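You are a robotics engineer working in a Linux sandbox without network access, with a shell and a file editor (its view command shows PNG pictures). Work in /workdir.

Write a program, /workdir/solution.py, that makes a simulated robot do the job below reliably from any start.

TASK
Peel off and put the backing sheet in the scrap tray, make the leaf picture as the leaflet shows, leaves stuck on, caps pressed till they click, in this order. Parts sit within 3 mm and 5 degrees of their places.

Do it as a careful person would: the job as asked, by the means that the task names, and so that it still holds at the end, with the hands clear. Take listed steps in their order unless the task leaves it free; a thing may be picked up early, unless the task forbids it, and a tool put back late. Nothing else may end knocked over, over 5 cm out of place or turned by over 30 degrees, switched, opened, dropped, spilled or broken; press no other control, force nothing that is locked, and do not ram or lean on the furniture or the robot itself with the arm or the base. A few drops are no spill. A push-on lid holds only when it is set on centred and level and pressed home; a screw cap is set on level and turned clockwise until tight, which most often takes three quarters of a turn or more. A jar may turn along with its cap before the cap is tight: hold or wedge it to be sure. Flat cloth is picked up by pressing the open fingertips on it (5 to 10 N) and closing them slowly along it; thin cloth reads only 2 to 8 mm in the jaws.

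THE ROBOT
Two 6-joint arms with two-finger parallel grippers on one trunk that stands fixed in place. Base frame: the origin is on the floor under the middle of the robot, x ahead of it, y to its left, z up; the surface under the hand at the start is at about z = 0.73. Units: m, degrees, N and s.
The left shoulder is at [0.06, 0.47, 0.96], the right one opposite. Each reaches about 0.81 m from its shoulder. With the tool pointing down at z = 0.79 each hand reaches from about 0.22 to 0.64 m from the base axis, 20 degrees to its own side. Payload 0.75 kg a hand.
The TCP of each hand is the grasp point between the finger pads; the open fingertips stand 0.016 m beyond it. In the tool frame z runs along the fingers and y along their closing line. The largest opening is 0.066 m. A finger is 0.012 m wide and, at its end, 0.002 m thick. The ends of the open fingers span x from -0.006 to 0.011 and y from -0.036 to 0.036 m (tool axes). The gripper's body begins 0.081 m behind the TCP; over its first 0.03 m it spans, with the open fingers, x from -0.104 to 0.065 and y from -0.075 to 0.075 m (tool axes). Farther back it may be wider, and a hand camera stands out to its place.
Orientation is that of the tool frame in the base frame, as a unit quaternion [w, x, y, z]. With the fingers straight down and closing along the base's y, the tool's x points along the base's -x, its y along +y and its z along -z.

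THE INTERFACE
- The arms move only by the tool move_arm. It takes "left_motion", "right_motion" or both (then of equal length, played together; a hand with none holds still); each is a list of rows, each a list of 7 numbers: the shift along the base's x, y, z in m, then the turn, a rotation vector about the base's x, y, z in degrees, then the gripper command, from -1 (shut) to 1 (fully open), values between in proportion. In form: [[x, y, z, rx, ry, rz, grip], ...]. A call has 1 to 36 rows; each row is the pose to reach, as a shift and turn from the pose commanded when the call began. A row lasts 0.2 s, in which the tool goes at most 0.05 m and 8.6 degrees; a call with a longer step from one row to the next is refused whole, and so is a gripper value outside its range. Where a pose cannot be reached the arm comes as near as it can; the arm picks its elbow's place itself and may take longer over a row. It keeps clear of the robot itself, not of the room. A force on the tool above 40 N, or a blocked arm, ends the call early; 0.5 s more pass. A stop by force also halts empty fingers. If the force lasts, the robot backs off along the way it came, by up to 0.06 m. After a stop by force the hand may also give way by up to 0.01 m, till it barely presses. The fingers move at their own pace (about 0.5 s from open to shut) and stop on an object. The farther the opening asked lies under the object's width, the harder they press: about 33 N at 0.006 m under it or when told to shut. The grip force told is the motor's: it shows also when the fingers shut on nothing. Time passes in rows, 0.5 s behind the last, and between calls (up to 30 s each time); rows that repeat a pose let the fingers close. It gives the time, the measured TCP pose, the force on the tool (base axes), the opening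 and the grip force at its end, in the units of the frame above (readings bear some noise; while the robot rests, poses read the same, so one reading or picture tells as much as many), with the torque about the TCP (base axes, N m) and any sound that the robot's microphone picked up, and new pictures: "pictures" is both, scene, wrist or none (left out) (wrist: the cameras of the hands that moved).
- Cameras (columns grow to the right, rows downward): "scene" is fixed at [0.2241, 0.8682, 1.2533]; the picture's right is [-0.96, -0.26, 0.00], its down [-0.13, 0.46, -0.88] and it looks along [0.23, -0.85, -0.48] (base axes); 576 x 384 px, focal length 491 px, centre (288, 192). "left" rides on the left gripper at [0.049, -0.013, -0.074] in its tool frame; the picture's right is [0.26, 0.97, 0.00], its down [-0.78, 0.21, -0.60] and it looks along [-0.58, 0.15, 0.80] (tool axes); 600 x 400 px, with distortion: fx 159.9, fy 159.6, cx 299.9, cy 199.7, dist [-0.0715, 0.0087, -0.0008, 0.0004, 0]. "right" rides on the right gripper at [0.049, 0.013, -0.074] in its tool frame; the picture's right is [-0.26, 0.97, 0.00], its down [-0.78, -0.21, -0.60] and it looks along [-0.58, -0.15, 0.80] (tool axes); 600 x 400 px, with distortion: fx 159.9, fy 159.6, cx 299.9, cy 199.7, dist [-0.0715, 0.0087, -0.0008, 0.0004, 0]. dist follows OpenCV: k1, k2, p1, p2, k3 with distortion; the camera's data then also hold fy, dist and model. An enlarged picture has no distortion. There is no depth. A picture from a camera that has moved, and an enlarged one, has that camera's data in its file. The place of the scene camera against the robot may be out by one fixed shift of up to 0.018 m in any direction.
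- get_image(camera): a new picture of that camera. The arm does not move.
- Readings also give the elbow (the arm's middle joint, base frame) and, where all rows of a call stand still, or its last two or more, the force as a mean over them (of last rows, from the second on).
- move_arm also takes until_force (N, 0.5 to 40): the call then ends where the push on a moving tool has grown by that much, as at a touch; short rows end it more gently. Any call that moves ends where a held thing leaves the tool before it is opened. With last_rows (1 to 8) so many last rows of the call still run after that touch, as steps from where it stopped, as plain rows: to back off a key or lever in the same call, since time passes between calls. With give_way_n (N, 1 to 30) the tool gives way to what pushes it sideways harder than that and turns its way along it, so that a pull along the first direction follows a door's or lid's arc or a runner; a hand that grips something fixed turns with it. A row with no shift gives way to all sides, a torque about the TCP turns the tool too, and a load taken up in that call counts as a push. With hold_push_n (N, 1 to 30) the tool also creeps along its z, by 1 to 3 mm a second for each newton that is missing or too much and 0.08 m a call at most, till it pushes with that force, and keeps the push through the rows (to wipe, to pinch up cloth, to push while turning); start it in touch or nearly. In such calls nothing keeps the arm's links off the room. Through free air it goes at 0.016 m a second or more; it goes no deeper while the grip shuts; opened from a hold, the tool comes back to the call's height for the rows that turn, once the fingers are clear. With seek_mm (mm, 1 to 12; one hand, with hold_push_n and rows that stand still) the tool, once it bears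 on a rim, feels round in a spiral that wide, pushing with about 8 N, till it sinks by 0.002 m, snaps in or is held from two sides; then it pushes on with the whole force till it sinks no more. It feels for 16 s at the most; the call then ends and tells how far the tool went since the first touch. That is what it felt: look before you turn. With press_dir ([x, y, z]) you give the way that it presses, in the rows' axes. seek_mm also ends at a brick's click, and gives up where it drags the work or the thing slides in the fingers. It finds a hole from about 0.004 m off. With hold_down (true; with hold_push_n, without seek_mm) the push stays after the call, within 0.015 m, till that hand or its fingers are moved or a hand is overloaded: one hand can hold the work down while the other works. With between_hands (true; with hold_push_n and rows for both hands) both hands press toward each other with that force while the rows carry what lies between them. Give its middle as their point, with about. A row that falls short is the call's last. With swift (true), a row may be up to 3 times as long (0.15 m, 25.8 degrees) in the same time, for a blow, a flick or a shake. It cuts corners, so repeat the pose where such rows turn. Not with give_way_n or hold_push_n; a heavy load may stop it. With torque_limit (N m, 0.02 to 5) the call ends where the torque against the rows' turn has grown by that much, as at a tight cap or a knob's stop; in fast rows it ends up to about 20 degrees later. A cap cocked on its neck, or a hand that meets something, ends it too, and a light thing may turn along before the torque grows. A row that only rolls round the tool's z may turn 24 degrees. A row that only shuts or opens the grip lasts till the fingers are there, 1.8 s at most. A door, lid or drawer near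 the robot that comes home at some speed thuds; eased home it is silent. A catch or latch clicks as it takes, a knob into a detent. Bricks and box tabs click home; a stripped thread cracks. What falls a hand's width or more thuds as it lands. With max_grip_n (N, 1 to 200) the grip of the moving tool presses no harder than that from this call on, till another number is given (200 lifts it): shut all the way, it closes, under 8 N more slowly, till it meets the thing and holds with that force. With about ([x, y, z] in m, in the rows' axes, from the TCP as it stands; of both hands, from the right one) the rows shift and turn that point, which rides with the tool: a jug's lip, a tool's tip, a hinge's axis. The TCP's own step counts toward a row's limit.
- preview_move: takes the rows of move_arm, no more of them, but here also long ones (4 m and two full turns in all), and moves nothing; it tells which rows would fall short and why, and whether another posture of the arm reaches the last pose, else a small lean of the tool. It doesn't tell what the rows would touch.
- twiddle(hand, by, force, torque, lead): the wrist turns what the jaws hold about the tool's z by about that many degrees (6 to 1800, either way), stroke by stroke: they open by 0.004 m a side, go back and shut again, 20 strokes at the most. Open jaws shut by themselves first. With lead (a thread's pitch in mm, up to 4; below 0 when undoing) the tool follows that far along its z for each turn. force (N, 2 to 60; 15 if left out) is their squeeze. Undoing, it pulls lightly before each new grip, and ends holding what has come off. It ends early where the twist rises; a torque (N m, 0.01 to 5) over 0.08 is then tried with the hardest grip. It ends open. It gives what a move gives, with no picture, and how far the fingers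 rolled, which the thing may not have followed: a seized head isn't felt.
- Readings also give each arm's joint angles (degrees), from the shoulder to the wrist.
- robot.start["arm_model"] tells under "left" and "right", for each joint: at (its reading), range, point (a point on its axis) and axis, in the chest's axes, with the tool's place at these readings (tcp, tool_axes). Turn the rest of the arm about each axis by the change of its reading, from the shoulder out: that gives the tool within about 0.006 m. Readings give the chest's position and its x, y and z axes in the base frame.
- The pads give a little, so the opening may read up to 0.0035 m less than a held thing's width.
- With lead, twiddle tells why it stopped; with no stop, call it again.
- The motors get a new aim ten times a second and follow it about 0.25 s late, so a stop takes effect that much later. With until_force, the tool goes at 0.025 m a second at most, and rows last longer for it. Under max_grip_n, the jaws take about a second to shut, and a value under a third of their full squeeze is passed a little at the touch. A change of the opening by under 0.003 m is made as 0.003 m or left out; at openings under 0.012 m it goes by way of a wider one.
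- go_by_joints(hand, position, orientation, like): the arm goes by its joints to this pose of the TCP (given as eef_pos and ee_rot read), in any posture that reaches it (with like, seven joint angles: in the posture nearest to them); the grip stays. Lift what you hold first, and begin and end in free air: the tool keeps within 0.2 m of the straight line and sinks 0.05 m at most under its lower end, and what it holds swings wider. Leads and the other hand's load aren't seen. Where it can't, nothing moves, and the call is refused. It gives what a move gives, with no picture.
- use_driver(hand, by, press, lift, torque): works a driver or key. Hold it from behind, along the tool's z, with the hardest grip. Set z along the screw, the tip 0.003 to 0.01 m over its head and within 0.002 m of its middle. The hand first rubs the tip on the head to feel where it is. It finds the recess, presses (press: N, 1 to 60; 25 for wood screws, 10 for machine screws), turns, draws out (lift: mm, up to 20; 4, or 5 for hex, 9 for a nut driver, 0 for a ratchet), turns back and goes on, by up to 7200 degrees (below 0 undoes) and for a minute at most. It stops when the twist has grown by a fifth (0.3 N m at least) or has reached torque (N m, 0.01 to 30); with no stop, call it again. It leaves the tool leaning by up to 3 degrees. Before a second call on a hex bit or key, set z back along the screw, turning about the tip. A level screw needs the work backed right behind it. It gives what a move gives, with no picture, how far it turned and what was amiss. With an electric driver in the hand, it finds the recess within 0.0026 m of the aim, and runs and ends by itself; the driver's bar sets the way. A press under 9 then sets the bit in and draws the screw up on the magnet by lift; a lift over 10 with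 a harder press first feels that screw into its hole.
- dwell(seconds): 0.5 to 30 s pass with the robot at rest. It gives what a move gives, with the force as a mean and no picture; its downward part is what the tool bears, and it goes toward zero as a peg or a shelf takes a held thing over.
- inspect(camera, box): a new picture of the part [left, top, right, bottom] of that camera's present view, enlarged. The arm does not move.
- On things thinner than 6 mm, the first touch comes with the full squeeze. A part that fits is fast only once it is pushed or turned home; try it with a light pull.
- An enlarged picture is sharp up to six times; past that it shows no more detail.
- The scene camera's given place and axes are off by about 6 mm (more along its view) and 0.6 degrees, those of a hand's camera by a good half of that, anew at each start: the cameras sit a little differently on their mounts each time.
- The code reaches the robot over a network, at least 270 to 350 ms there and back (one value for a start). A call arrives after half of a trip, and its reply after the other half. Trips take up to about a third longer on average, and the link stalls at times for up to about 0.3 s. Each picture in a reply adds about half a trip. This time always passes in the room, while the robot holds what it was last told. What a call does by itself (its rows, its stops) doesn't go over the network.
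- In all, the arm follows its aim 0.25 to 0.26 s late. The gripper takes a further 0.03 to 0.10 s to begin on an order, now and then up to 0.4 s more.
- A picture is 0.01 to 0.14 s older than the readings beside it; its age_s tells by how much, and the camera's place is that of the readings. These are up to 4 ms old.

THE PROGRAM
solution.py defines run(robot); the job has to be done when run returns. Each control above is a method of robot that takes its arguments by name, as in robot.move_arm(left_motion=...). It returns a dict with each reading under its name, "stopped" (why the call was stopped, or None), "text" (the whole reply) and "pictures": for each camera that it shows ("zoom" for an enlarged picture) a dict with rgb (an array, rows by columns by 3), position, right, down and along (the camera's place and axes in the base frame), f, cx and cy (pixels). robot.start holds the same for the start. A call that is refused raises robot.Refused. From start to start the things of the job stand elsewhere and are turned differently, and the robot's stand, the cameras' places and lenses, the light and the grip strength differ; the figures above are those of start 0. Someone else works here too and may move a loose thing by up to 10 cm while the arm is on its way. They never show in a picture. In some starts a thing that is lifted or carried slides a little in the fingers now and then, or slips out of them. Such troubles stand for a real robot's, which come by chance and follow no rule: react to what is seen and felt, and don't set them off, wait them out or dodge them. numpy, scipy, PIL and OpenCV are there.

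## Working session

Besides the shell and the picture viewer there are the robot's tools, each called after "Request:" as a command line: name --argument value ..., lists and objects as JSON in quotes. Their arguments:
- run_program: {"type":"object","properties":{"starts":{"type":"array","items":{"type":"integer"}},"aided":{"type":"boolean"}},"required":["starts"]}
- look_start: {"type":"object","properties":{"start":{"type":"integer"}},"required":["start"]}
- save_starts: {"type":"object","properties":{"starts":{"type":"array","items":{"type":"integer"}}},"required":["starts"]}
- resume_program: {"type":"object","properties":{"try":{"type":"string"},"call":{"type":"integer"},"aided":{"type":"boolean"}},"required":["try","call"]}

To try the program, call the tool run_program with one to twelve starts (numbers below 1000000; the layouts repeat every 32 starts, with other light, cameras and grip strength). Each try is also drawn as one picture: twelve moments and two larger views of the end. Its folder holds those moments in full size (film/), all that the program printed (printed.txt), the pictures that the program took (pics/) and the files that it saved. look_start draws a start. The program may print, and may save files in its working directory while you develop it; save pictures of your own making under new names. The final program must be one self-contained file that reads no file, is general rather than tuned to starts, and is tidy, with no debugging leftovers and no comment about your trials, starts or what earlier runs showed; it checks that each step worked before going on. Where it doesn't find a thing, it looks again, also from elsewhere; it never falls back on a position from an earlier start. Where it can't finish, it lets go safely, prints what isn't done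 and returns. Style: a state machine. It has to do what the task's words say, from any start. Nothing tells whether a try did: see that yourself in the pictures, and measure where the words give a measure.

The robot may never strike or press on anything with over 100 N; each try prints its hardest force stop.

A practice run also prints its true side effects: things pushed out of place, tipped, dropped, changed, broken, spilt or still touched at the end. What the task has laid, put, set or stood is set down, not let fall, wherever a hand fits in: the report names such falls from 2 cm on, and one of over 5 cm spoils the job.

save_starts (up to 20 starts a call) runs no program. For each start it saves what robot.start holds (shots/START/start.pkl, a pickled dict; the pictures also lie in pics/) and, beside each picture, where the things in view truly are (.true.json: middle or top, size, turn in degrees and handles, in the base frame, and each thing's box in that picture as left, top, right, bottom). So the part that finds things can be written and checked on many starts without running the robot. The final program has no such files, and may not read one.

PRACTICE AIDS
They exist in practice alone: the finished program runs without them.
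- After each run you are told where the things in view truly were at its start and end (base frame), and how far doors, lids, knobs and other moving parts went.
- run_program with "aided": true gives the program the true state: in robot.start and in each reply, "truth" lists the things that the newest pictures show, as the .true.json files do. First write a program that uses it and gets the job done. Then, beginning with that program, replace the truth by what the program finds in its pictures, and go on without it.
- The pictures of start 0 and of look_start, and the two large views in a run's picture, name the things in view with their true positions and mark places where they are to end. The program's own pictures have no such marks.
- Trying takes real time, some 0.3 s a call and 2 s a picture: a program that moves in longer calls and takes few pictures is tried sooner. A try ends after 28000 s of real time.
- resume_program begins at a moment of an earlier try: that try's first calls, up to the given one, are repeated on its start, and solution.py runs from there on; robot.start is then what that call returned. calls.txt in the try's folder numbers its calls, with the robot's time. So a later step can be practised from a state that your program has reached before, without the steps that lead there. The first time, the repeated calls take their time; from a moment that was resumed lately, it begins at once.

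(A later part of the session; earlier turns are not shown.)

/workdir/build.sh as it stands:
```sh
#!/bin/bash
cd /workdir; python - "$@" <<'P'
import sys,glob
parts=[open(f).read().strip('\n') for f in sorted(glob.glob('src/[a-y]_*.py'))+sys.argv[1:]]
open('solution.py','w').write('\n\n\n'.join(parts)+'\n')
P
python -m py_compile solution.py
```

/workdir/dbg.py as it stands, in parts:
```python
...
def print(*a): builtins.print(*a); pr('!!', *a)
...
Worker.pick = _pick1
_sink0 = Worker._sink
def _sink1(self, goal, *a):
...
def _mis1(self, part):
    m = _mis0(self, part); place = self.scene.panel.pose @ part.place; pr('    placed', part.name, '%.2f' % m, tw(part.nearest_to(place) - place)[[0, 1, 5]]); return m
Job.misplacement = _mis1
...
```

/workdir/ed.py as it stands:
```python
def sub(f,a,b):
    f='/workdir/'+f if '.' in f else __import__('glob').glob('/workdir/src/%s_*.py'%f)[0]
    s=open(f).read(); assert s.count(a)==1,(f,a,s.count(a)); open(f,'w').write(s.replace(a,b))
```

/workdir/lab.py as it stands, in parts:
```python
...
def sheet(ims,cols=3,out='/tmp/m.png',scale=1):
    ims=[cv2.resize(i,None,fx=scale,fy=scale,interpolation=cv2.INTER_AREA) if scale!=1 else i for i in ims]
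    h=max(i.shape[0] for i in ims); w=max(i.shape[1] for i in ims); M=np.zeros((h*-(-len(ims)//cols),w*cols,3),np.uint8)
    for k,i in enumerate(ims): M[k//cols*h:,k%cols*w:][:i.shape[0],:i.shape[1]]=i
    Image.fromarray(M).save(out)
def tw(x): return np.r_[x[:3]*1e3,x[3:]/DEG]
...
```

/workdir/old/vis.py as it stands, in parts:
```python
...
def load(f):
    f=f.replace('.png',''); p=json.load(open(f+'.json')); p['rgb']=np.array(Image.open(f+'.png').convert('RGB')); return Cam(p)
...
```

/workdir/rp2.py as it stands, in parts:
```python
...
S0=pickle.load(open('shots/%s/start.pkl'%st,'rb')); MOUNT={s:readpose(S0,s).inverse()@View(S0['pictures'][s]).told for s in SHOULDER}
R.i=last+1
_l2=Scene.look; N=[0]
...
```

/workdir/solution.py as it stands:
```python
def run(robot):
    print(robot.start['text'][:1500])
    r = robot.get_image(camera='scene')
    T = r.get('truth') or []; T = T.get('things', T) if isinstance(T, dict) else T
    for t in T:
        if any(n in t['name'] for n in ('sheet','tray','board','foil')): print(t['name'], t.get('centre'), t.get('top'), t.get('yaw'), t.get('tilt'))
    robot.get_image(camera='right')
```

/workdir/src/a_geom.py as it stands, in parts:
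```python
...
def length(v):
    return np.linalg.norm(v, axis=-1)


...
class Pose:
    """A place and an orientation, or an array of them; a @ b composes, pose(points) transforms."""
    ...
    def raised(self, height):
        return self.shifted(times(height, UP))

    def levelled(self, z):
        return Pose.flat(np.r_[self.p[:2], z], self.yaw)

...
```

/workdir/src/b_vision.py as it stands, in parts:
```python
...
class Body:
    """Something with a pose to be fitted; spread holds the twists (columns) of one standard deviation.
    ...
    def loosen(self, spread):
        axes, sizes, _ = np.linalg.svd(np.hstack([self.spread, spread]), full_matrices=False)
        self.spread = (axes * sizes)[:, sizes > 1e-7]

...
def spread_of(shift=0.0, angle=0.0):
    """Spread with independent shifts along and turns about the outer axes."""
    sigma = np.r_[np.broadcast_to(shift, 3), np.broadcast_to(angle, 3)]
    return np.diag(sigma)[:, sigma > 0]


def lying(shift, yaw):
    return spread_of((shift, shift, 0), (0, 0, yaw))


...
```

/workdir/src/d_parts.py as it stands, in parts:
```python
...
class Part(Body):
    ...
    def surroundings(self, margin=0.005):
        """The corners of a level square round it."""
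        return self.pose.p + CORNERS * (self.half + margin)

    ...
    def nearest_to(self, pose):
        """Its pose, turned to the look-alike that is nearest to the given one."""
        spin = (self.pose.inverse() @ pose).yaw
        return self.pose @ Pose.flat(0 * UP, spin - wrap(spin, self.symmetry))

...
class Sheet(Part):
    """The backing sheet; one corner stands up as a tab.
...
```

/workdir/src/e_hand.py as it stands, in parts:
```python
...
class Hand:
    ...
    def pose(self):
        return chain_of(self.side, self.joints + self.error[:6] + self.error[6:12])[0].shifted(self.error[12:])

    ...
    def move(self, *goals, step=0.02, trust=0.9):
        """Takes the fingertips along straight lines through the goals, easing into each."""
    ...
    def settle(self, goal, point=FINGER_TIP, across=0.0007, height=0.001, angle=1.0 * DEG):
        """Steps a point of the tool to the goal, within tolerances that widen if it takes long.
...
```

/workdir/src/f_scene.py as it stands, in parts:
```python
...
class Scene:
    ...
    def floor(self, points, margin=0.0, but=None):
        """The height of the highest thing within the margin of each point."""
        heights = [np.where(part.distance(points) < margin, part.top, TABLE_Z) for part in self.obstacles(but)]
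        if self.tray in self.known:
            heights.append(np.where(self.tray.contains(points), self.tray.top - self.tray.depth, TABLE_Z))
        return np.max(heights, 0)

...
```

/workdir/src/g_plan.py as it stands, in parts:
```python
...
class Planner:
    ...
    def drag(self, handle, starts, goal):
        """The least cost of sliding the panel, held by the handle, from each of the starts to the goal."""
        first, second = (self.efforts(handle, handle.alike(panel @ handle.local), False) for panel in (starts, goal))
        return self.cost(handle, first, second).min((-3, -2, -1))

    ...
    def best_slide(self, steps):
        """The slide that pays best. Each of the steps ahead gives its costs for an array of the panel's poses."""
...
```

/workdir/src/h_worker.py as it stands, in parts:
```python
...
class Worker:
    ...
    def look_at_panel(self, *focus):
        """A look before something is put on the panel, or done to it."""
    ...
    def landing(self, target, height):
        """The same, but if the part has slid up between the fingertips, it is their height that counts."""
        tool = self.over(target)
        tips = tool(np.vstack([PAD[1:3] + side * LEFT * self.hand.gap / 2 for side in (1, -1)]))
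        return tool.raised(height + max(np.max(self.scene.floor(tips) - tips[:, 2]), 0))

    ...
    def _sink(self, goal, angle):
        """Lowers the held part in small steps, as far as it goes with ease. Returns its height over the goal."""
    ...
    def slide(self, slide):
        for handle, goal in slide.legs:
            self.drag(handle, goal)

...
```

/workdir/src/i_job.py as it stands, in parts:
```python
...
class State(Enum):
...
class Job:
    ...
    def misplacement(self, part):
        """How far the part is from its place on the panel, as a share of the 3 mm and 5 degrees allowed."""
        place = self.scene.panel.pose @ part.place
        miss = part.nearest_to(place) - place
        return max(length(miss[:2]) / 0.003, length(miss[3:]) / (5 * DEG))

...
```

View /tmp/m.png

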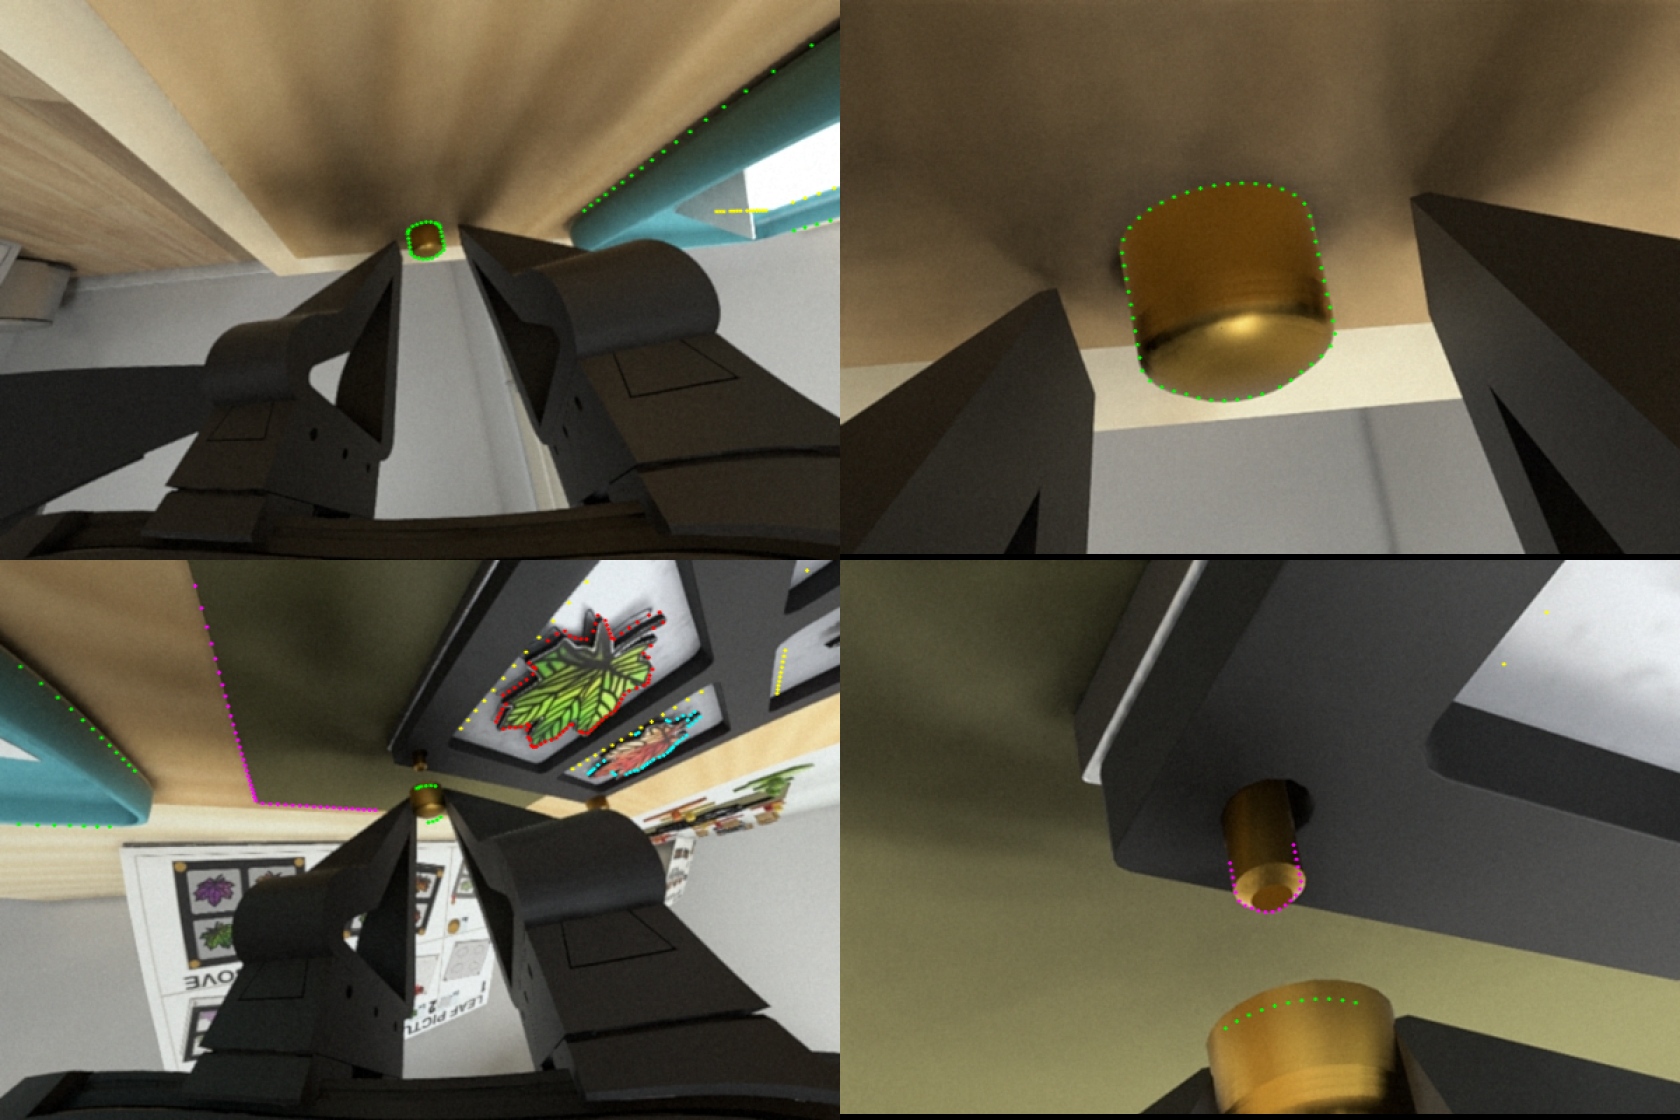

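```bash
cd /workdir; cat > c25.py <<'P'
import sys,gzip
from lab import *
class Loader(pickle.Unpickler):
    def persistent_load(self,name): return None if name in('ROBOT','NONE') else eval(name)
for run in sys.argv[1:]:
  for f in sorted(glob.glob('runs/%s/state_*.pkl'%run)):
    S=Loader(gzip.open(f)).load().scene
    if S.frame.base:
        sd=lambda b: np.sqrt((b.spread**2).sum(1))
        print(f[5:],'frame',tw(S.frame.nearest_to(S.panel.pose@S.frame.place)-S.panel.pose@S.frame.place)[[0,1,5]],'sd',tw(sd(S.frame))[[0,1,5]],'panel sd',tw(sd(S.panel))[[0,1,5]],'leaf sd',tw(sd(S.leaves[1]))[[0,1,5]],'pins',np.array([1e3*length((p.local-p.place)[:3]) for p in S.pins]))
P
python c25.py 047_start169 049_start174 045_start108 051_start199 | cut -c1-200; grep -n " look " runs/047_start169/out.txt | grep "fra" | tail -42 | cut -c1-170 | head -34
```

```text
047_start169/state_0427.pkl frame [-0.09  1.35 -0.11] sd [0.4 0.4 0.3] panel sd [0.29 0.25 0.13] leaf sd [0.1  0.1  0.21] pins [0.23 0.1  0.07 0.24]
047_start169/state_0473.pkl frame [-0.34  1.4   0.21] sd [0.23 0.2  0.17] panel sd [0.6  0.85 0.35] leaf sd [0.1  0.1  0.21] pins [0.21 0.1  0.07 0.24]
047_start169/state_0513.pkl frame [-0.61  1.25  0.14] sd [0.1  0.17 0.09] panel sd [0.63 0.54 0.32] leaf sd [0.1  0.1  0.21] pins [0.21 0.09 0.07 0.24]
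047_start169/state_0564.pkl frame [-0.53  1.37  0.18] sd [0.09 0.09 0.07] panel sd [0.53 0.39 0.22] leaf sd [0.09 0.09 0.19] pins [0.21 0.09 0.14 0.24]
047_start169/state_0598.pkl frame [-0.53  1.37  0.18] sd [0.09 0.09 0.07] panel sd [2.06 2.04 1.03] leaf sd [0.09 0.09 0.19] pins [0.21 0.09 0.14 0.23]
047_start169/state_0659.pkl frame [-0.45  1.34  0.19] sd [0.08 0.09 0.06] panel sd [0.5  0.35 0.17] leaf sd [0.08 0.08 0.16] pins [0.21 0.09 0.14 0.26]
047_start169/state_0704.pkl frame [ 0.49 -0.38 -0.02] sd [0.19 0.28 0.18] panel sd [0.18 0.51 0.16] leaf sd [0.06 0.07 0.14] pins [0.21 0.09 0.14 0.26]
049_start174/state_0357.pkl frame [-0.49  0.47 -0.03] sd [0.4 0.4 0.3] panel sd [0.29 0.23 0.15] leaf sd [0.11 0.1  0.2 ] pins [0.17 0.34 0.   0.05]
049_start174/state_0421.pkl frame [-0.56  0.89 -0.08] sd [0.2  0.17 0.15] panel sd [0.56 0.76 0.33] leaf sd [0.11 0.1  0.2 ] pins [0.17 0.34 0.   0.05]
049_start174/state_0505.pkl frame [-0.56  0.73 -0.13] sd [0.14 0.14 0.11] panel sd [0.38 0.42 0.23] leaf sd [0.11 0.1  0.2 ] pins [0.17 0.34 0.   0.05]
049_start174/state_0593.pkl frame [-0.62  0.87 -0.07] sd [0.13 0.08 0.07] panel sd [0.49 0.43 0.26] leaf sd [0.1  0.09 0.18] pins [0.17 0.34 0.02 0.05]
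049_start174/state_0645.pkl frame [-0.74 -0.55 -0.09] sd [0.15 0.16 0.13] panel sd [2.04 2.02 1.03] leaf sd [0.09 0.08 0.16] pins [0.17 0.34 0.02 0.1 ]
049_start174/state_0711.pkl frame [-0.57 -0.91 -0.07] sd [0.1  0.1  0.09] panel sd [0.47 0.29 0.16] leaf sd [0.07 0.07 0.14] pins [0.17 0.34 0.02 0.15]
049_start174/state_0742.pkl frame [ 0.31  0.69 -0.08] sd [0.16 0.2  0.17] panel sd [0.73 0.24 0.19] leaf sd [0.07 0.06 0.12] pins [0.17 0.34 0.02 0.15]
049_start174/state_0770.pkl frame [0.58 0.31 0.  ] sd [0.16 0.19 0.17] panel sd [0.64 0.22 0.17] leaf sd [0.06 0.06 0.11] pins [0.17 0.34 0.02 0.15]
045_start108/state_0331.pkl frame [ 0.38 -0.75  0.07] sd [0.4 0.4 0.3] panel sd [0.22 0.23 0.13] leaf sd [0.11 0.1  0.2 ] pins [0.07 0.27 0.   0.  ]
045_start108/state_0337.pkl frame [ 0.38 -0.75  0.07] sd [0.4 0.4 0.3] panel sd [2.01 2.01 1.01] leaf sd [0.11 0.1  0.2 ] pins [0.07 0.27 0.   0.  ]
045_start108/state_0341.pkl frame [ 0.38 -0.79  0.08] sd [0.4 0.4 0.3] panel sd [2.85 2.4  1.34] leaf sd [0.11 0.1  0.2 ] pins [0.07 0.27 0.   0.  ]
045_start108/state_0345.pkl frame [ 0.38 -0.79  0.08] sd [0.4 0.4 0.3] panel sd [3.48 3.13 1.68] leaf sd [0.11 0.1  0.2 ] pins [0.07 0.27 0.   0.  ]
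045_start108/state_0389.pkl frame [ 0.83 -0.45  0.01] sd [0.12 0.13 0.11] panel sd [0.53 0.53 0.29] leaf sd [0.09 0.1  0.18] pins [0.07 0.27 0.07 0.  ]
045_start108/state_0440.pkl frame [ 0.64 -0.61  0.  ] sd [0.07 0.07 0.06] panel sd [0.39 0.4  0.16] leaf sd [0.08 0.07 0.15] pins [0.07 0.26 0.07 0.  ]
045_start108/state_0486.pkl frame [ 0.63 -0.62  0.01] sd [0.07 0.07 0.06] panel sd [0.52 0.63 0.25] leaf sd [0.08 0.07 0.15] pins [0.06 0.26 0.07 0.  ]
045_start108/state_0493.pkl frame [ 0.63 -0.62  0.01] sd [0.07 0.07 0.06] panel sd [2.07 2.1  1.03] leaf sd [0.08 0.07 0.15] pins [0.06 0.26 0.07 0.  ]
045_start108/state_0533.pkl frame [ 0.63 -0.62  0.01] sd [0.07 0.07 0.06] panel sd [2.09 1.3  0.97] leaf sd [0.08 0.07 0.15] pins [0.06 0.26 0.07 0.  ]
045_start108/state_0564.pkl frame [ 0.64 -0.65 -0.02] sd [0.07 0.07 0.06] panel sd [2.06 2.03 1.03] leaf sd [0.07 0.07 0.15] pins [0.06 0.26 0.07 0.09]
045_start108/state_0665.pkl frame [ 0.67 -0.7  -0.03] sd [0.06 0.06 0.05] panel sd [0.41 0.27 0.14] leaf sd [0.06 0.07 0.13] pins [0.06 0.26 0.07 0.14]
045_start108/state_0693.pkl frame [ 0.08 -0.24 -0.03] sd [0.25 0.23 0.2 ] panel sd [0.19 0.23 0.17] leaf sd [0.05 0.06 0.12] pins [0.06 0.26 0.07 0.14]
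051_start199/state_0397.pkl frame [ 0.51 -0.09  0.22] sd [0.4 0.4 0.3] panel sd [0.21 0.22 0.12] leaf sd [0.13 0.11 0.25] pins [0.09 0.16 0.18 0.1 ]
051_start199/state_0465.pkl frame [0.3  0.1  0.31] sd [0.26 0.25 0.2 ] panel sd [0.66 0.92 0.37] leaf sd [0.13 0.11 0.25] pins [0.09 0.16 0.18 0.1 ]
051_start199/state_0511.pkl frame [ 0.06 -0.19  0.27] sd [0.08 0.09 0.07] panel sd [0.26 0.27 0.13] leaf sd [0.13 0.11 0.25] pins [0.09 0.18 0.18 0.1 ]
051_start199/state_0578.pkl frame [ 0.09 -0.14  0.27] sd [0.07 0.07 0.05] panel sd [0.37 0.26 0.13] leaf sd [0.12 0.1  0.23] pins [0.09 0.18 0.14 0.1 ]
051_start199/state_0649.pkl frame [ 0.15 -0.16  0.24] sd [0.06 0.07 0.05] panel sd [0.46 0.32 0.16] leaf sd [0.08 0.08 0.17] pins [0.09 0.18 0.14 0.12]
051_start199/state_0681.pkl frame [1.08 0.46 0.07] sd [0.28 0.19 0.18] panel sd [0.27 0.18 0.15] leaf sd [0.07 0.07 0.15] pins [0.09 0.18 0.14 0.12]
051_start199/state_0707.pkl frame [ 0.7  -0.04  0.04] sd [0.15 0.2  0.16] panel sd [0.65 0.39 0.18] leaf sd [0.06 0.07 0.14] pins [0.09 0.18 0.14 0.12]
93:      look 74 r [-0.1 -0.2 -0.2 -0.2 -0.1  0.1] mat0.94/67 pan0.74/143 fra0.65/99 scr0.39/44 bac0.97/30 red0.61/31 ora0.74/50 pur0.73/185 
94:      look 76 r [-0.6 -1.3 -0.8 -0.3  0.2 -0.2] mat0.94/64 pan0.76/119 fra0.60/102 scr0.50/37 red0.44/31 ora0.61/57 pur0.71/188 
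116:      look 93 l [-0.7 -3.   2.  -0.2 -0.  -0.3] mat0.96/54 pan0.52/39 pin0.55/37 fra0.85/157 gre0.72/28 ora0.45/41 
117:      look 95 l [-0.3 -0.1  0.  -0.  -0.  -0. ] mat0.97/42 pan0.56/40 pin0.58/39 fra0.83/142 ora0.55/36 
118:      look 97 l [-0.3  0.3 -1.  -0.  -0.1 -0.1] mat0.95/36 pan0.32/26 pin0.59/40 fra0.80/120 gre0.49/26 ora0.50/40 
123:      look 98 l [ 0.8  0.   0.9 -0.  -0.1  0.1] pan0.94/75 fra0.86/303 ora0.76/44 
126:      look 100 l [-2.3  2.  -1.6  0.7  0.6 -0.2] mat0.93/41 pan0.66/59 fra0.51/479 scr0.60/56 bac0.39/42 red0.41/35 
128:      look 102 l [-0.5  0.2 -0.5  0.1  0.2 -0.3] mat0.76/43 pan0.59/57 scr0.58/63 red0.19/31 fra0.49/329 
129:      look 104 l [-0.2 -0.5 -0.   0.1  0.  -0.1] mat0.64/43 pan0.60/60 scr0.56/60 red0.23/37 fra0.63/287 
131:      look 108 l [ 1.2 -0.7  2.1 -0.1 -0.   0.1] pan0.55/107 red0.83/114 gre0.68/33 ora0.69/139 pur0.50/57 fra0.67/179 H[-0.2  0.1 -0.4  0.1 -0.3 -0.4]
132:      look 112 l [-0.8 -0.1  0.2  0.   0.2 -0. ] pan0.74/98 red0.71/171 ora0.58/146 fra0.70/182 H[-0.2  0.1 -0.4  0.  -0.3 -0.4]
133:      look 116 l [ 0.6 -0.5  0.8 -0.2 -0.1  0. ] pan0.67/113 red0.76/156 ora0.60/144 fra0.70/178 H[-0.2  0.1 -0.4 -0.  -0.3 -0.3]
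134:      look 120 l [-0.3 -0.3  1.3 -0.   0.2  0.1] pan0.56/94 red0.63/162 ora0.55/144 fra0.70/179 H[-0.2  0.1 -0.4 -0.  -0.3 -0.2]
150:      look 124 l [-0.4 -0.5  0.4 -0.2  0.1 -0. ] pan0.82/95 red0.74/158 ora0.62/145 fra0.70/180 H[-0.1  0.1 -0.3 -0.1  0.1 -0.2]
151:      look 128 l [ 0.6 -0.1 -0.1 -0.  -0.1  0. ] pan0.80/97 red0.75/161 ora0.63/145 fra0.70/180 H[-0.1  0.1 -0.3 -0.1  0.1 -0.2]
152:      look 132 l [ 0.   0.   0.4 -0.   0.   0. ] pan0.81/98 red0.73/164 ora0.63/145 fra0.68/181 H[-0.1  0.1 -0.3 -0.1  0.1 -0.2]
154:      look 134 l [ 0.1 -1.2  0.1 -0.2 -0.3 -0.3] mat0.94/139 scr0.69/153 bac0.71/58 red0.64/168 gre0.36/80 ora0.52/191 pur0.49/61 fra0.83/138 
168:      look 148 l [ 0.8 -0.7 -0.1 -0.3 -0.2 -0. ] mat0.98/28 red0.31/31 ora0.72/46 fra0.93/45 cap0.38/47 
176:      look 156 r [ 0.4 -0.5 -0.7 -0.   0.1  0.1] pin0.53/19 ora0.55/73 pur0.43/32 fra0.73/44 cap0.84/11 H[-0.5  0.1 -0.2  0.  -0.5  0. ]
177:      look 158 r [0.1 0.5 0.1 0.2 0.  0.1] ora0.60/61 fra0.81/34 cap0.88/21 H[-0.3 -0.1 -0.5  0.   1.5 -0. ]
181:      look 160 r [ 0.4 -0.3  0.2 -0.1 -0.   0. ] mat0.97/35 ora0.67/57 pur0.56/29 fra0.82/42 cap0.57/46 
189:      look 168 l [ 1.2  0.9 -0.4  0.3 -0.3 -0.1] pin0.49/21 scr0.76/32 red0.57/90 gre0.45/68 fra0.68/28 cap0.96/15 H[-0.2  0.  -0.1  0.   0.2 -0. ]
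190:      look 170 l [-0.6 -0.1 -0.3 -0.   0.1 -0. ] mat0.87/28 pin0.16/11 scr0.69/34 red0.64/84 gre0.38/52 fra0.62/31 cap0.76/24 H[ 0.1 -0.1 -0.8  0.   0.  -0. ]
191:      look 172 l [-0.2 -0.1  0.1 -0.  -0.  -0.2] mat0.93/28 pin0.09/9 scr0.81/33 red0.64/83 gre0.34/50 fra0.78/33 cap0.72/24 H[ 0.1 -0.  -0.8  0.  -0.1 -0. ]
195:      look 174 l [ 0.2 -0.3  0.8  0.1 -0.2 -0.1] mat0.96/37 red0.66/94 gre0.46/65 fra0.76/44 cap0.54/54 
203:      look 182 r [ 0.5  0.9 -2.5  0.3 -0.1  0.3] mat0.98/43 pin0.21/21 red0.25/40 gre0.36/80 fra0.02/39 cap0.98/14 H[-0.3 -0.1 -0.2 -0.   0.7  0. ]
215:      look 192 r [-0.2  0.2 -0.3 -0.2  0.2  0.1] mat0.96/45 pin0.59/22 red0.20/36 gre0.33/80 fra0.26/43 cap0.91/16 H[-0. -0. -0.  0.  0. -0.]
216:      look 194 r [-0.8 -0.4 -1.3 -0.  -0.  -0.1] mat0.92/52 pin0.28/6 scr0.56/30 red0.27/29 gre0.47/74 fra0.35/48 cap0.63/25 H[ 0.   0.   0.   0.   0.1 -0. ]
217:      look 196 r [-0.2  0.4  0.2  0.3  0.2  0.1] mat0.94/50 pin0.46/12 scr0.63/30 red0.18/30 gre0.46/76 fra0.37/48 cap0.62/25 H[ 0.1 -0.   0.   0.   0.2 -0. ]
218:      look 198 r [ 0.   0.1  0.3 -0.  -0.   0. ] mat0.95/48 pin0.39/15 scr0.60/30 red0.28/28 gre0.48/74 fra0.35/47 cap0.59/25 H[ 0.1 -0.   0.   0.   0.2 -0. ]
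222:      look 200 r [ 0.4  0.2  0.6  0.2 -0.1 -0. ] mat0.97/61 scr0.62/30 red0.21/52 gre0.50/85 fra0.31/53 cap0.49/51 
225:      look 202 r [-1.   0.6  0.6 -0.1  0.2 -0.1] mat0.94/183 scr0.73/68 bac0.98/51 red0.53/129 gre0.49/159 ora0.43/159 pur0.41/120 fra0.72/156 
227:      look 204 r [ 1.  -0.8  0.2  0.1  0.   0.1] mat0.94/78 gre0.45/130 pur0.51/125 fra0.36/108 cap0.74/61 cap0.63/44 
228:      look 206 r [-0.8  0.4 -1.   0.2  0.2  0.2] mat0.84/33 red0.22/28 gre0.30/73 pur0.34/71 fra0.70/81 cap0.74/31 
```

```bash
cd /workdir; grep -n "loosen(" src/*.py; python - <<'P'
from ed import sub
sub('f','''    def obstacles(self, but=None):''','''    def loosen_panel(self, shift, yaw):
        """The panel may have gone about this far, and what rides on it as far as its play allows."""
        self.panel.loosen(lying(shift, yaw))
        for part in self.on_panel:
            part.loosen(part.play)

    def obstacles(self, but=None):''')
sub('f','''        self.panel.loosen(doubt * lying(0.01, 3 * DEG))
''','''        if doubt:
            self.loosen_panel(doubt * 0.01, doubt * 3 * DEG)
''')
sub('h','''            panel.put((hand.pose @ hold).levelled(panel.top), lying(0.003, 3 * DEG))
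            handle.loosen(handle.play)
''','''            panel.put((hand.pose @ hold).levelled(panel.top), spread_of())
            self.scene.loosen_panel(0.003, 3 * DEG)
''')
sub('h','''        self.scene.panel.loosen(lying(0.002, 1 * DEG))''','''        self.scene.loosen_panel(0.002, 1 * DEG)''')
sub('i','''        scene.panel.loosen(lying(0.003, 2 * DEG))''','''        scene.loosen_panel(0.003, 2 * DEG)''')
sub('i','''        scene.panel.loosen(lying(0.002, 1 * DEG))''','''        scene.loosen_panel(0.002, 1 * DEG)''')
P
sed -i 's/^R.i=last+1/R.i=last+1; JOB.scene.failed_reaches=getattr(JOB.scene,"failed_reaches",[]); JOB.scene.frame.loosen(JOB.scene.frame.play*("L" in _a))/' rp2.py
python -c "
from lab import *
s=Sheet(); s.loosen(s.play); print(s.spread.shape)"
for a in "047_start169 564 4" "045_start108 533 5" "049_start174 593 9"; do for l in L n; do echo == $a $l; python rp2.py $a v $l 2>&1 | cut -c1-200 | tail -6; done; done
```

```text
src/b_vision.py:113:    def loosen(self, spread):
src/f_scene.py:111:        self.panel.loosen(doubt * lying(0.01, 3 * DEG))
src/f_scene.py:113:            part.loosen(lying(0.0003, 0.2 * DEG * (part not in self.caps)))
src/h_worker.py:274:            handle.loosen(handle.play)
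src/h_worker.py:297:        self.scene.panel.loosen(lying(0.002, 1 * DEG))
src/i_job.py:91:        scene.panel.loosen(lying(0.003, 2 * DEG))
src/i_job.py:220:        scene.panel.loosen(lying(0.002, 1 * DEG))
(6, 0)
== 047_start169 564 4 L
627_zoom r corr [ 0.81 -0.62 -1.96 -0.62 -0.02  0.08] z 1.6 scr0.16/22 bac0.27/32 cap0.65/84
     follow 0 63 [-0.1  -0.25 -0.   -0.09 -0.03 -0.01] scr0.10/21 bac0.50/18 cap0.64/81
634_zoom r corr [ 0.53  0.68 -0.86 -1.21 -0.84  0.8 ] z 1.5 scr0.10/21 bac0.50/18 cap0.64/81
     follow 0 131 [-0.28  0.71 -1.39  0.11  0.07  0.11] mat0.94/43 pin0.59/22 scr0.58/19 red0.20/42 gre0.39/82 fra0.69/39
643_zoom r corr [ 1.16  0.52 -2.32  0.29  0.63  0.28] z -0.4 mat0.94/43 pin0.59/22 scr0.58/19 red0.20/42 gre0.39/82 fra0.69/39 cap0.90/14
Done()
== 047_start169 564 4 n
634_zoom r corr [ 0.53  0.68 -0.86 -1.21 -0.84  0.8 ] z 1.5 scr0.10/21 bac0.50/18 cap0.64/81
     follow 0 106 [-0.16  0.76 -1.65  0.   -0.02  0.14] mat0.95/43 pin0.60/22 scr0.59/19 red0.20/40 gre0.31/82 fra0.20/39
     follow 0.2 128 [-0.52  0.88 -1.2   0.06  0.13  0.07] mat0.96/43 pin0.62/22 scr0.58/19 red0.21/42 gre0.31/83 fra0.70/40
643_zoom r corr [ 1.28  0.56 -2.58  0.19  0.55  0.3 ] z -0.6 mat0.95/43 pin0.60/22 scr0.59/19 red0.20/40 gre0.31/82 fra0.20/39 cap0.90/14
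Setback: the panel doesn't show where it was
Done()
== 045_start108 533 5 L
  File "/workdir/rp2.py", line 27, in <module>
    sheet([v for _,v in VIEWS[-4:]],2,scale=1.4)
    ~~~~~^^^^^^^^^^^^^^^^^^^^^^^^^^^^^^^^^^^^^^^
  File "/workdir/lab.py", line 15, in sheet
    h=max(i.shape[0] for i in ims); w=max(i.shape[1] for i in ims); M=np.zeros((h*-(-len(ims)//cols),w*cols,3),np.uint8)
ValueError: max() iterable argument is empty
== 045_start108 533 5 n
  File "/workdir/rp2.py", line 27, in <module>
    sheet([v for _,v in VIEWS[-4:]],2,scale=1.4)
    ~~~~~^^^^^^^^^^^^^^^^^^^^^^^^^^^^^^^^^^^^^^^
  File "/workdir/lab.py", line 15, in sheet
    h=max(i.shape[0] for i in ims); w=max(i.shape[1] for i in ims); M=np.zeros((h*-(-len(ims)//cols),w*cols,3),np.uint8)
ValueError: max() iterable argument is empty
== 049_start174 593 9 L
     follow 0.2 170 [ 1.54  0.44 -0.5   0.17 -0.08 -0.1 ] mat0.66/18 pin0.07/21 scr0.93/45 bac0.98/30 red0.54/34 gre0.51/92 fra0.66/31
689_zoom r corr [ 1.55 -0.5  -1.63  0.23 -0.08 -0.01] z 1.6 mat0.66/18 pin0.31/22 scr0.92/45 bac0.98/30 red0.45/31 gre0.38/92 fra0.30/32 cap0.98/14
     follow 0 124 [ 0.52  0.11 -0.59  0.04  0.05 -0.09] mat0.66/16 pin0.25/13 scr0.89/47 bac0.97/36 red0.38/17 gre0.24/90 fra0.14/35
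     follow 0.2 167 [ 0.19  0.08 -0.49  0.08  0.01  0.02] mat0.69/16 pin0.47/21 scr0.91/47 bac0.97/36 red0.45/18 gre0.40/86 fra0.77/33
693_zoom r corr [ 0.85  0.67 -0.61 -0.38 -0.04  0.14] z 1.3 mat0.69/16 pin0.47/21 scr0.91/47 bac0.97/36 red0.45/18 gre0.40/86 fra0.77/33 cap0.81/23
Done()
== 049_start174 593 9 n
     follow 0.2 171 [ 1.54  0.44 -0.47  0.17 -0.07 -0.11] mat0.66/18 pin0.06/21 scr0.93/45 bac0.98/30 red0.54/34 gre0.51/92 fra0.67/31
689_zoom r corr [ 1.49 -0.53 -1.59  0.22 -0.06 -0.02] z 1.7 mat0.66/18 pin0.31/22 scr0.92/45 bac0.98/30 red0.46/30 gre0.37/92 fra0.30/32 cap0.98/14
     follow 0 123 [ 0.64  0.04 -0.16  0.2   0.02 -0.21] mat0.24/17 pin0.23/12 scr0.93/48 bac0.96/36 red0.34/19 gre0.24/90 fra0.24/35
     follow 0.2 168 [ 0.22  0.08 -0.52  0.08  0.    0.02] mat0.69/16 pin0.47/21 scr0.91/47 bac0.97/36 red0.45/19 gre0.41/86 fra0.77/34
693_zoom r corr [ 0.83  0.63 -0.62 -0.39 -0.04  0.12] z 1.3 mat0.69/16 pin0.47/21 scr0.91/47 bac0.97/36 red0.45/19 gre0.41/86 fra0.77/34 cap0.81/23
Done()
```

```bash
cd /workdir; python - <<'P'
from ed import sub
sub('d','''    It is taken at one of its holds, tool poses in its own frame, with the fingers open by gap; slack is
    how far it may shift in them, and play how far on its base."""

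    name, thick, wall, symmetry, least_match = "", 0.0, 0.0, np.pi / 2, 0.42
''','''    It is taken at one of its holds, tool poses in its own frame, with the fingers open by gap; slack is
    how far it may shift in them, droop how far it may sink in them unseen, and play how far it may shift
    on its base."""

    name, thick, wall, droop, symmetry, least_match = "", 0.0, 0.0, 0.0, np.pi / 2, 0.42
''')
sub('d','''    name, half, thick = "backing sheet", 0.077, 0.0003
''','''    name, half, thick, droop = "backing sheet", 0.077, 0.0003, 0.012
''')
sub('h','''        level = self.scene.floor(np.linspace(start, goal, 40), 1.2 * part.half + 0.012).max() + part.thick + 0.013
''','''        highest = self.scene.floor(np.linspace(start, goal, 40), 1.2 * part.half + 0.012).max()
        level = highest + part.thick + part.droop + 0.013
''')
sub('h','height = self._sink(seated, angle)','height = self.sink(seated, angle)')
sub('h','def _sink(self, goal, angle):','def sink(self, goal, angle):')
sub('h','''                hand.move(self.landing(Body(self.origin), 0.003))
                hand.settle(self.landing(Body(self.origin), 0.002), hand.hold.p, 0.002, 0.0015, 3 * DEG)
''','''                hand.move(self.landing(Body(self.origin), 0.004 + part.droop))
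                self.sink(self.landing(Body(self.origin), 0.001), 3 * DEG)
''')
sub('i','hand.move(hand.pose.raised(0.03))','hand.move(hand.pose.raised(0.026 + sheet.droop))')
sub('i','hand.move(tool.raised(0.036))','hand.move(tool.raised(0.03 + sheet.droop))')
sub('i','''        hand.move(tool.raised(0.008))
        hand.settle(tool.raised(0.005), across=0.002, height=0.002, angle=2 * DEG)
''','''        hand.move(tool.raised(0.006 + sheet.droop))
        worker.sink(tool.raised(0.003), 2 * DEG)
''')
sub('i','''        self.tries[scene.panel] += 1
        miss = scene.panel.pose(CORNERS * PIN_AT) - middle(CORNERS * PIN_AT)
        if length(miss).max() < 0.001 + 0.0003 * self.tries[scene.panel] or self.tries[scene.panel] > 4:
            return State.CHECK
        worker.slide(self.planner.best_slide([partial(self.planner.drag, scene.frame, goal=middle)]))
        worker.drag(scene.frame, middle, exactly=True)
        return State.CENTRE
''','''        miss = scene.panel.pose(CORNERS * PIN_AT) - middle(CORNERS * PIN_AT)
        if length(miss).max() < 0.0013 + 0.0003 * self.tries[scene.panel] or self.tries[scene.panel] > 4:
            return State.CHECK
        worker.slide(self.planner.best_slide([partial(self.planner.drag, scene.frame, goal=middle)]))
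        worker.drag(scene.frame, middle, exactly=True)
        self.tries[scene.panel] += 1
        return State.CENTRE
''')
P
sed -i 's/Worker\._sink/Worker.sink/g' dbg.py; grep -n "_sink" dbg.py src/*.py; cat src/g_plan.py | sed -n 1,159p
```

```text
dbg.py:76:_sink0 = Worker.sink
dbg.py:77:def _sink1(self, goal, *a):
dbg.py:78:    h = self.hand; m0 = -h.miss(goal, h.hold.p); c = G['calls']; ok = _sink0(self, goal, *a); pr('    sink', G['calls'] - c, tw(m0), tw(-h.miss(goal, h.hold.p))); return ok
dbg.py:79:Worker.sink = _sink1
# ---------------------------------------------------------------- choosing hands and holds

DETOUR = 0.25
IMPOSSIBLE = 10.0
HEADINGS = np.arange(-120, 121, 10) * DEG

# A hand takes a part from start to goal; tool is its pose in the frame of the part.
Way = namedtuple("Way", "hand tool start goal cost")
Slide = namedtuple("Slide", "legs panel cost")


def price(effort):
    return effort + 5 * np.maximum(effort - 0.85, 0) + IMPOSSIBLE * (effort > 1.4)


class Planner:
    """Weighs the ways to move a part. An effort of 1 is about the most that an arm can do."""

    def __init__(self, scene, hands):
        self.scene, self.hands = scene, hands

    def efforts(self, part, poses, crowded=True):
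        """The effort of each hand and hold (the last two axes) with the part at these poses."""
        tools = poses[..., None] @ part.holds
        crowding = self.scene.crowding(tools, part) if crowded else 0
        return np.stack([np.hypot(hand.strain(tools), crowding) for hand in self.hands], -2)

    def easiest(self, part, poses, crowded=True):
        return self.efforts(part, part.alike(poses), crowded).min(-3)

    @staticmethod
    def cost(part, first, second):
        return part.hold_costs + price(np.maximum(first, second)) + 0.2 * np.minimum(first, second)

    def laying(self, part, panels):
        """The least cost of bringing the part from where it lies to its place, for each pose of the panel."""
        at_places = self.easiest(part, panels @ part.place, False)
        return self.cost(part, self.easiest(part, part.pose), at_places).min((-2, -1))

    def way(self, part, goal, dragged=False):
        """The best way to the goal or, unless the part is dragged, to a pose that looks like it."""
        starts, goals = part.alike(part.pose), part.alike(goal)
        swings = np.abs(wrap(starts.yaw[:, None] - goals.yaw))
        swings = np.where(np.eye(len(swings), dtype=bool) | (not dragged), swings * part.half, 2 * IMPOSSIBLE)
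        costs = self.cost(part, self.efforts(part, starts)[:, None], self.efforts(part, goals, not dragged))
        costs += swings[..., None, None]
        start, end, hand, hold = best = lowest(costs)
        return Way(self.hands[hand], part.holds[hold], starts[start], goals[end], costs[best])

    def free_spots(self, part):
        """Points on the board with room for the part and the fingers."""
        scene, room = self.scene, part.half + 0.018
        points = scene.mat.pose(lattice(np.arange(-0.21, 0.08, 0.024), np.arange(-0.33, 0.331, 0.033),
                                        BOARD_Z - MAT_Z)).reshape(-1, 3)
        bare = scene.floor(points, room, part) < BOARD_Z + 0.0005
        return points[bare & (scene.board.distance(points) < -room + 0.002)]

    def relay(self, part, goal):
        """The best pose at which to put the part down and take it anew on its way, and the cost of both legs."""
        yaws = np.arange(0, part.symmetry - 1e-6, 20 * DEG)
        stops = Pose.flat(self.free_spots(part)[:, None] + UP * part.thick, yaws).listed()
        if not len(stops.p):
            return None, 2 * IMPOSSIBLE
        at_stops = self.easiest(part, stops, False)
        legs = [self.cost(part, self.easiest(part, end), at_stops).min((-2, -1)) for end in (part.pose, goal)]
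        costs = 0.4 * legs[0] + legs[1] + 0.1 * length(stops.p - part.pose.p)
        return stops[costs.argmin()], costs.min() + DETOUR

    def righting(self, cap):
        """The way that turns a fallen cap most nearly upright, to a spot where the hand can lean either way."""
        axis, grip = cap.pose.R[:, 2], Pose(UP * 0.003 - FINGER_TIP)
        headings = np.r_[HEADINGS, wrap(bearing(axis) + np.array([0, np.pi]))]
        skews = np.abs(along(headings + np.pi / 2) @ axis)
        picks = Pose(cap.pose.p, tool_axes(headings[:, None], TILTS)) @ grip
        spots = self.free_spots(cap)[:, None, None] + UP * 0.009
        puts = Pose(spots, tool_axes(HEADINGS[::2, None], TILTS)) @ grip
        leans = np.abs(wrap(np.arctan2(along(headings) @ axis, axis[2])[:, None, None] + TILTS[:, None] - TILTS))
        turns = 0.4 * leans + np.where(leans < 100 * DEG, np.clip(leans / DEG - 20, 0, 16) / 16, 1 + leans / 4)
        options = []
        for hand in self.hands:
            at_puts = np.hypot(hand.strain(puts), self.scene.crowding(puts, cap)).max(-1)
            put = lowest(at_puts + 0.5 * length(spots[:, 0] - cap.pose.p))
            at_picks = np.hypot(hand.strain(picks), self.scene.crowding(picks, cap))
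            effort = price(np.maximum(at_picks, at_puts[put])) + price(3 * skews)[:, None]
            heading, first, last = best = lowest(effort[..., None] + turns)
            tool = cap.pose.inverse() @ picks[heading, first]
            goal = puts[put][last] @ cap.gripped(tool.inverse())
            goal = goal.raised(cap.half * np.sin(goal.lean) + cap.thick * abs(np.cos(goal.lean)) - 0.009)
            way = Way(hand, tool, cap.pose, goal, effort[heading, first])
            options.append((way.cost + turns[best], way))
        return min(options, key=lambda option: option[0])[1]

    def drag(self, handle, starts, goal):
        """The least cost of sliding the panel, held by the handle, from each of the starts to the goal."""
        first, second = (self.efforts(handle, handle.alike(panel @ handle.local), False) for panel in (starts, goal))
        return self.cost(handle, first, second).min((-3, -2, -1))

    def slides(self):
        """Where the panel can be slid; the first choice is to leave it."""
        scene = self.scene
        slides = [Slide([], scene.panel.pose, 0.0)]
        for legs in self._by_frame() if scene.frame.base else self._by_pins():
            stops = [scene.panel.pose] + [goal for _, goal in legs]
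            if legs and all(map(self.clear_for_panel, stops, stops[1:])):
                costs = [DETOUR + 0.2 * self.drag(handle, start, goal) + 0.5 * length(goal.p - start.p)
                         for start, (handle, goal) in zip(stops, legs)]
                slides.append(Slide(legs, stops[-1], sum(costs)))
        return slides, Pose([slide.panel.p for slide in slides], [slide.panel.R for slide in slides])

    def _by_frame(self):
        scene = self.scene
        for x, y in product(np.arange(-0.06, 0.001, 0.02), np.arange(-0.16, 0.161, 0.04)):
            goal = scene.mat.pose @ Pose((x, y, scene.panel.thick))
            yield [(scene.frame, goal)] * int(length(goal.p - scene.panel.pose.p) > 0.015)

    def _by_pins(self):
        """A pin takes the panel along its own diagonal without turning it. Pushes come before pulls."""
        scene = self.scene
        here = CORNERS[:2] @ scene.mat.pose.inverse()(scene.panel.pose.p) / 2
        for there in product((0, 0.02, 0.03, 0.04, 0.05), repeat=2):
            legs, pose = [], scene.panel.pose
            for amount, index in sorted(zip(there - here, (0, 1))):
                if abs(amount) > 0.009:
                    pose = pose @ Pose(CORNERS[index] * amount)
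                    legs.append((scene.pins[index], pose))
            yield legs

    def clear_for_panel(self, start, goal):
        panel = self.scene.panel
        rim = square_edges(panel.half, 0).points
        swept = np.linspace(start(rim), goal(rim), 16)[4:]
        return self.scene.floor(swept, 0.005, panel).max() < MAT_Z + 0.001

    def best_slide(self, steps):
        """The slide that pays best. Each of the steps ahead gives its costs for an array of the panel's poses."""
        slides, panels = self.slides()
        legs = (np.abs((panels.p[:, None] - panels.p) @ self.scene.mat.pose.R @ CORNERS[:2].T) > 0.018).sum(-1)
        ahead = np.zeros(len(slides))
        for costs_with in reversed(steps):
            ahead = costs_with(panels) ** 2 + (ahead + 1.3 * DETOUR * legs).min(1)
        return slides[np.argmin(ahead + [slide.cost for slide in slides])]

    def next_cap(self, caps, pins):
        """Shares the caps out among the pins. Returns the next cap, its pin, and the slide that comes first."""
        slides, panels = self.slides()
        at_caps = np.array([self.easiest(cap, cap.pose) for cap in caps])
        at_pins = np.array([self.easiest(caps[0], panels @ pin.local @ pin.seat, False) for pin in pins])
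        direct = self.cost(Cap, at_caps[:, None, None], at_pins).min((-2, -1))
        relayed = self.cost(Cap, 0.1, at_pins).min((-2, -1)) + DETOUR + 0.1
        pairs = np.minimum(direct, relayed) + [slide.cost for slide in slides]
        each = np.arange(len(caps))
        order = min(permutations(range(len(pins)), len(caps)), key=lambda order: pairs[each, order].min(1).sum())
        costs = pairs[each, order]
        if (costs.argmin(1) == 0).any():
            slide, cap = 0, np.where(costs.argmin(1) == 0, costs[:, 0], np.inf).argmin()
        else:
            slide = np.minimum(costs, costs.min(1, keepdims=True) + DETOUR).sum(0).argmin()
            cap = (costs[:, slide] - costs.min(1)).argmin()
        return caps[cap], pins[order[cap]], slides[slide]
```

```bash
cd /workdir; python - <<'P'
from ed import sub
sub('d','''    name, half, thick = "panel", 0.092, 0.006
    contrast = np.array([[0.4, 0.0, -1.0, 0.0]])
''','''    name, half, thick = "panel", 0.092, 0.006
    place, contrast = Pose(UP * thick), np.array([[0.4, 0.0, -1.0, 0.0]])
''')
sub('i','''self.peeled, self.capped, self.faults = False, {}, []''','''self.peeled, self.capped, self.faults = False, {}, ["final check"]''')
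sub('i','''        if self.tries[stage] > PATIENCE:
            tidy_up = self.scene.frame.base and self.state not in (State.CENTRE, State.CHECK)
            return State.CENTRE if tidy_up else State.END
        return State.SURVEY if self.tries[stage] % 4 == 0 else self.state
''','''        if self.tries[stage] <= PATIENCE:
            return State.SURVEY if self.tries[stage] % 4 == 0 else self.state
        if self.state is State.CHECK or not self.scene.frame.base:
            return State.END
        return State.CHECK if self.state is State.CENTRE else State.CENTRE
''')
sub('i','''        """Backs off and tries again; now and then, after a new look at everything."""''','''        """Backs off and tries again, now and then after a new look at everything. In the end it tidies up."""''')
sub('i','''        """How far the part is from its place on the panel, as a share of the 3 mm and 5 degrees allowed."""
        place = self.scene.panel.pose @ part.place
''','''        """How far the part is from its place, as a share of the 3 mm and 5 degrees allowed."""
        place = (self.scene.mat if part is self.scene.panel else self.scene.panel).pose @ part.place
''')
sub('i','middle = scene.mat.pose.raised(scene.panel.thick)','middle = scene.mat.pose @ scene.panel.place')
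sub('i','''        self.worker.look_at_panel(self.scene.panel.surroundings())
        self.faults = [f"{part.name} at its place" for part in (*self.scene.leaves, self.scene.frame)
                       if self.misplacement(part) > 1]
''','''        scene = self.scene
        self.worker.look_at_panel(scene.panel.surroundings())
        self.faults = [f"{part.name} at its place" for part in (scene.panel, *scene.leaves, scene.frame)
                       if self.misplacement(part) > 1]
''')
P
sed -i "s/place = self.scene.panel.pose @ part.place; pr('    placed'/place = (self.scene.mat if part is self.scene.panel else self.scene.panel).pose @ part.place; pr('    placed'/" dbg.py; ./build.sh dbg.py; awk 'length>120' src/*.py
```

```text
(no output)
```

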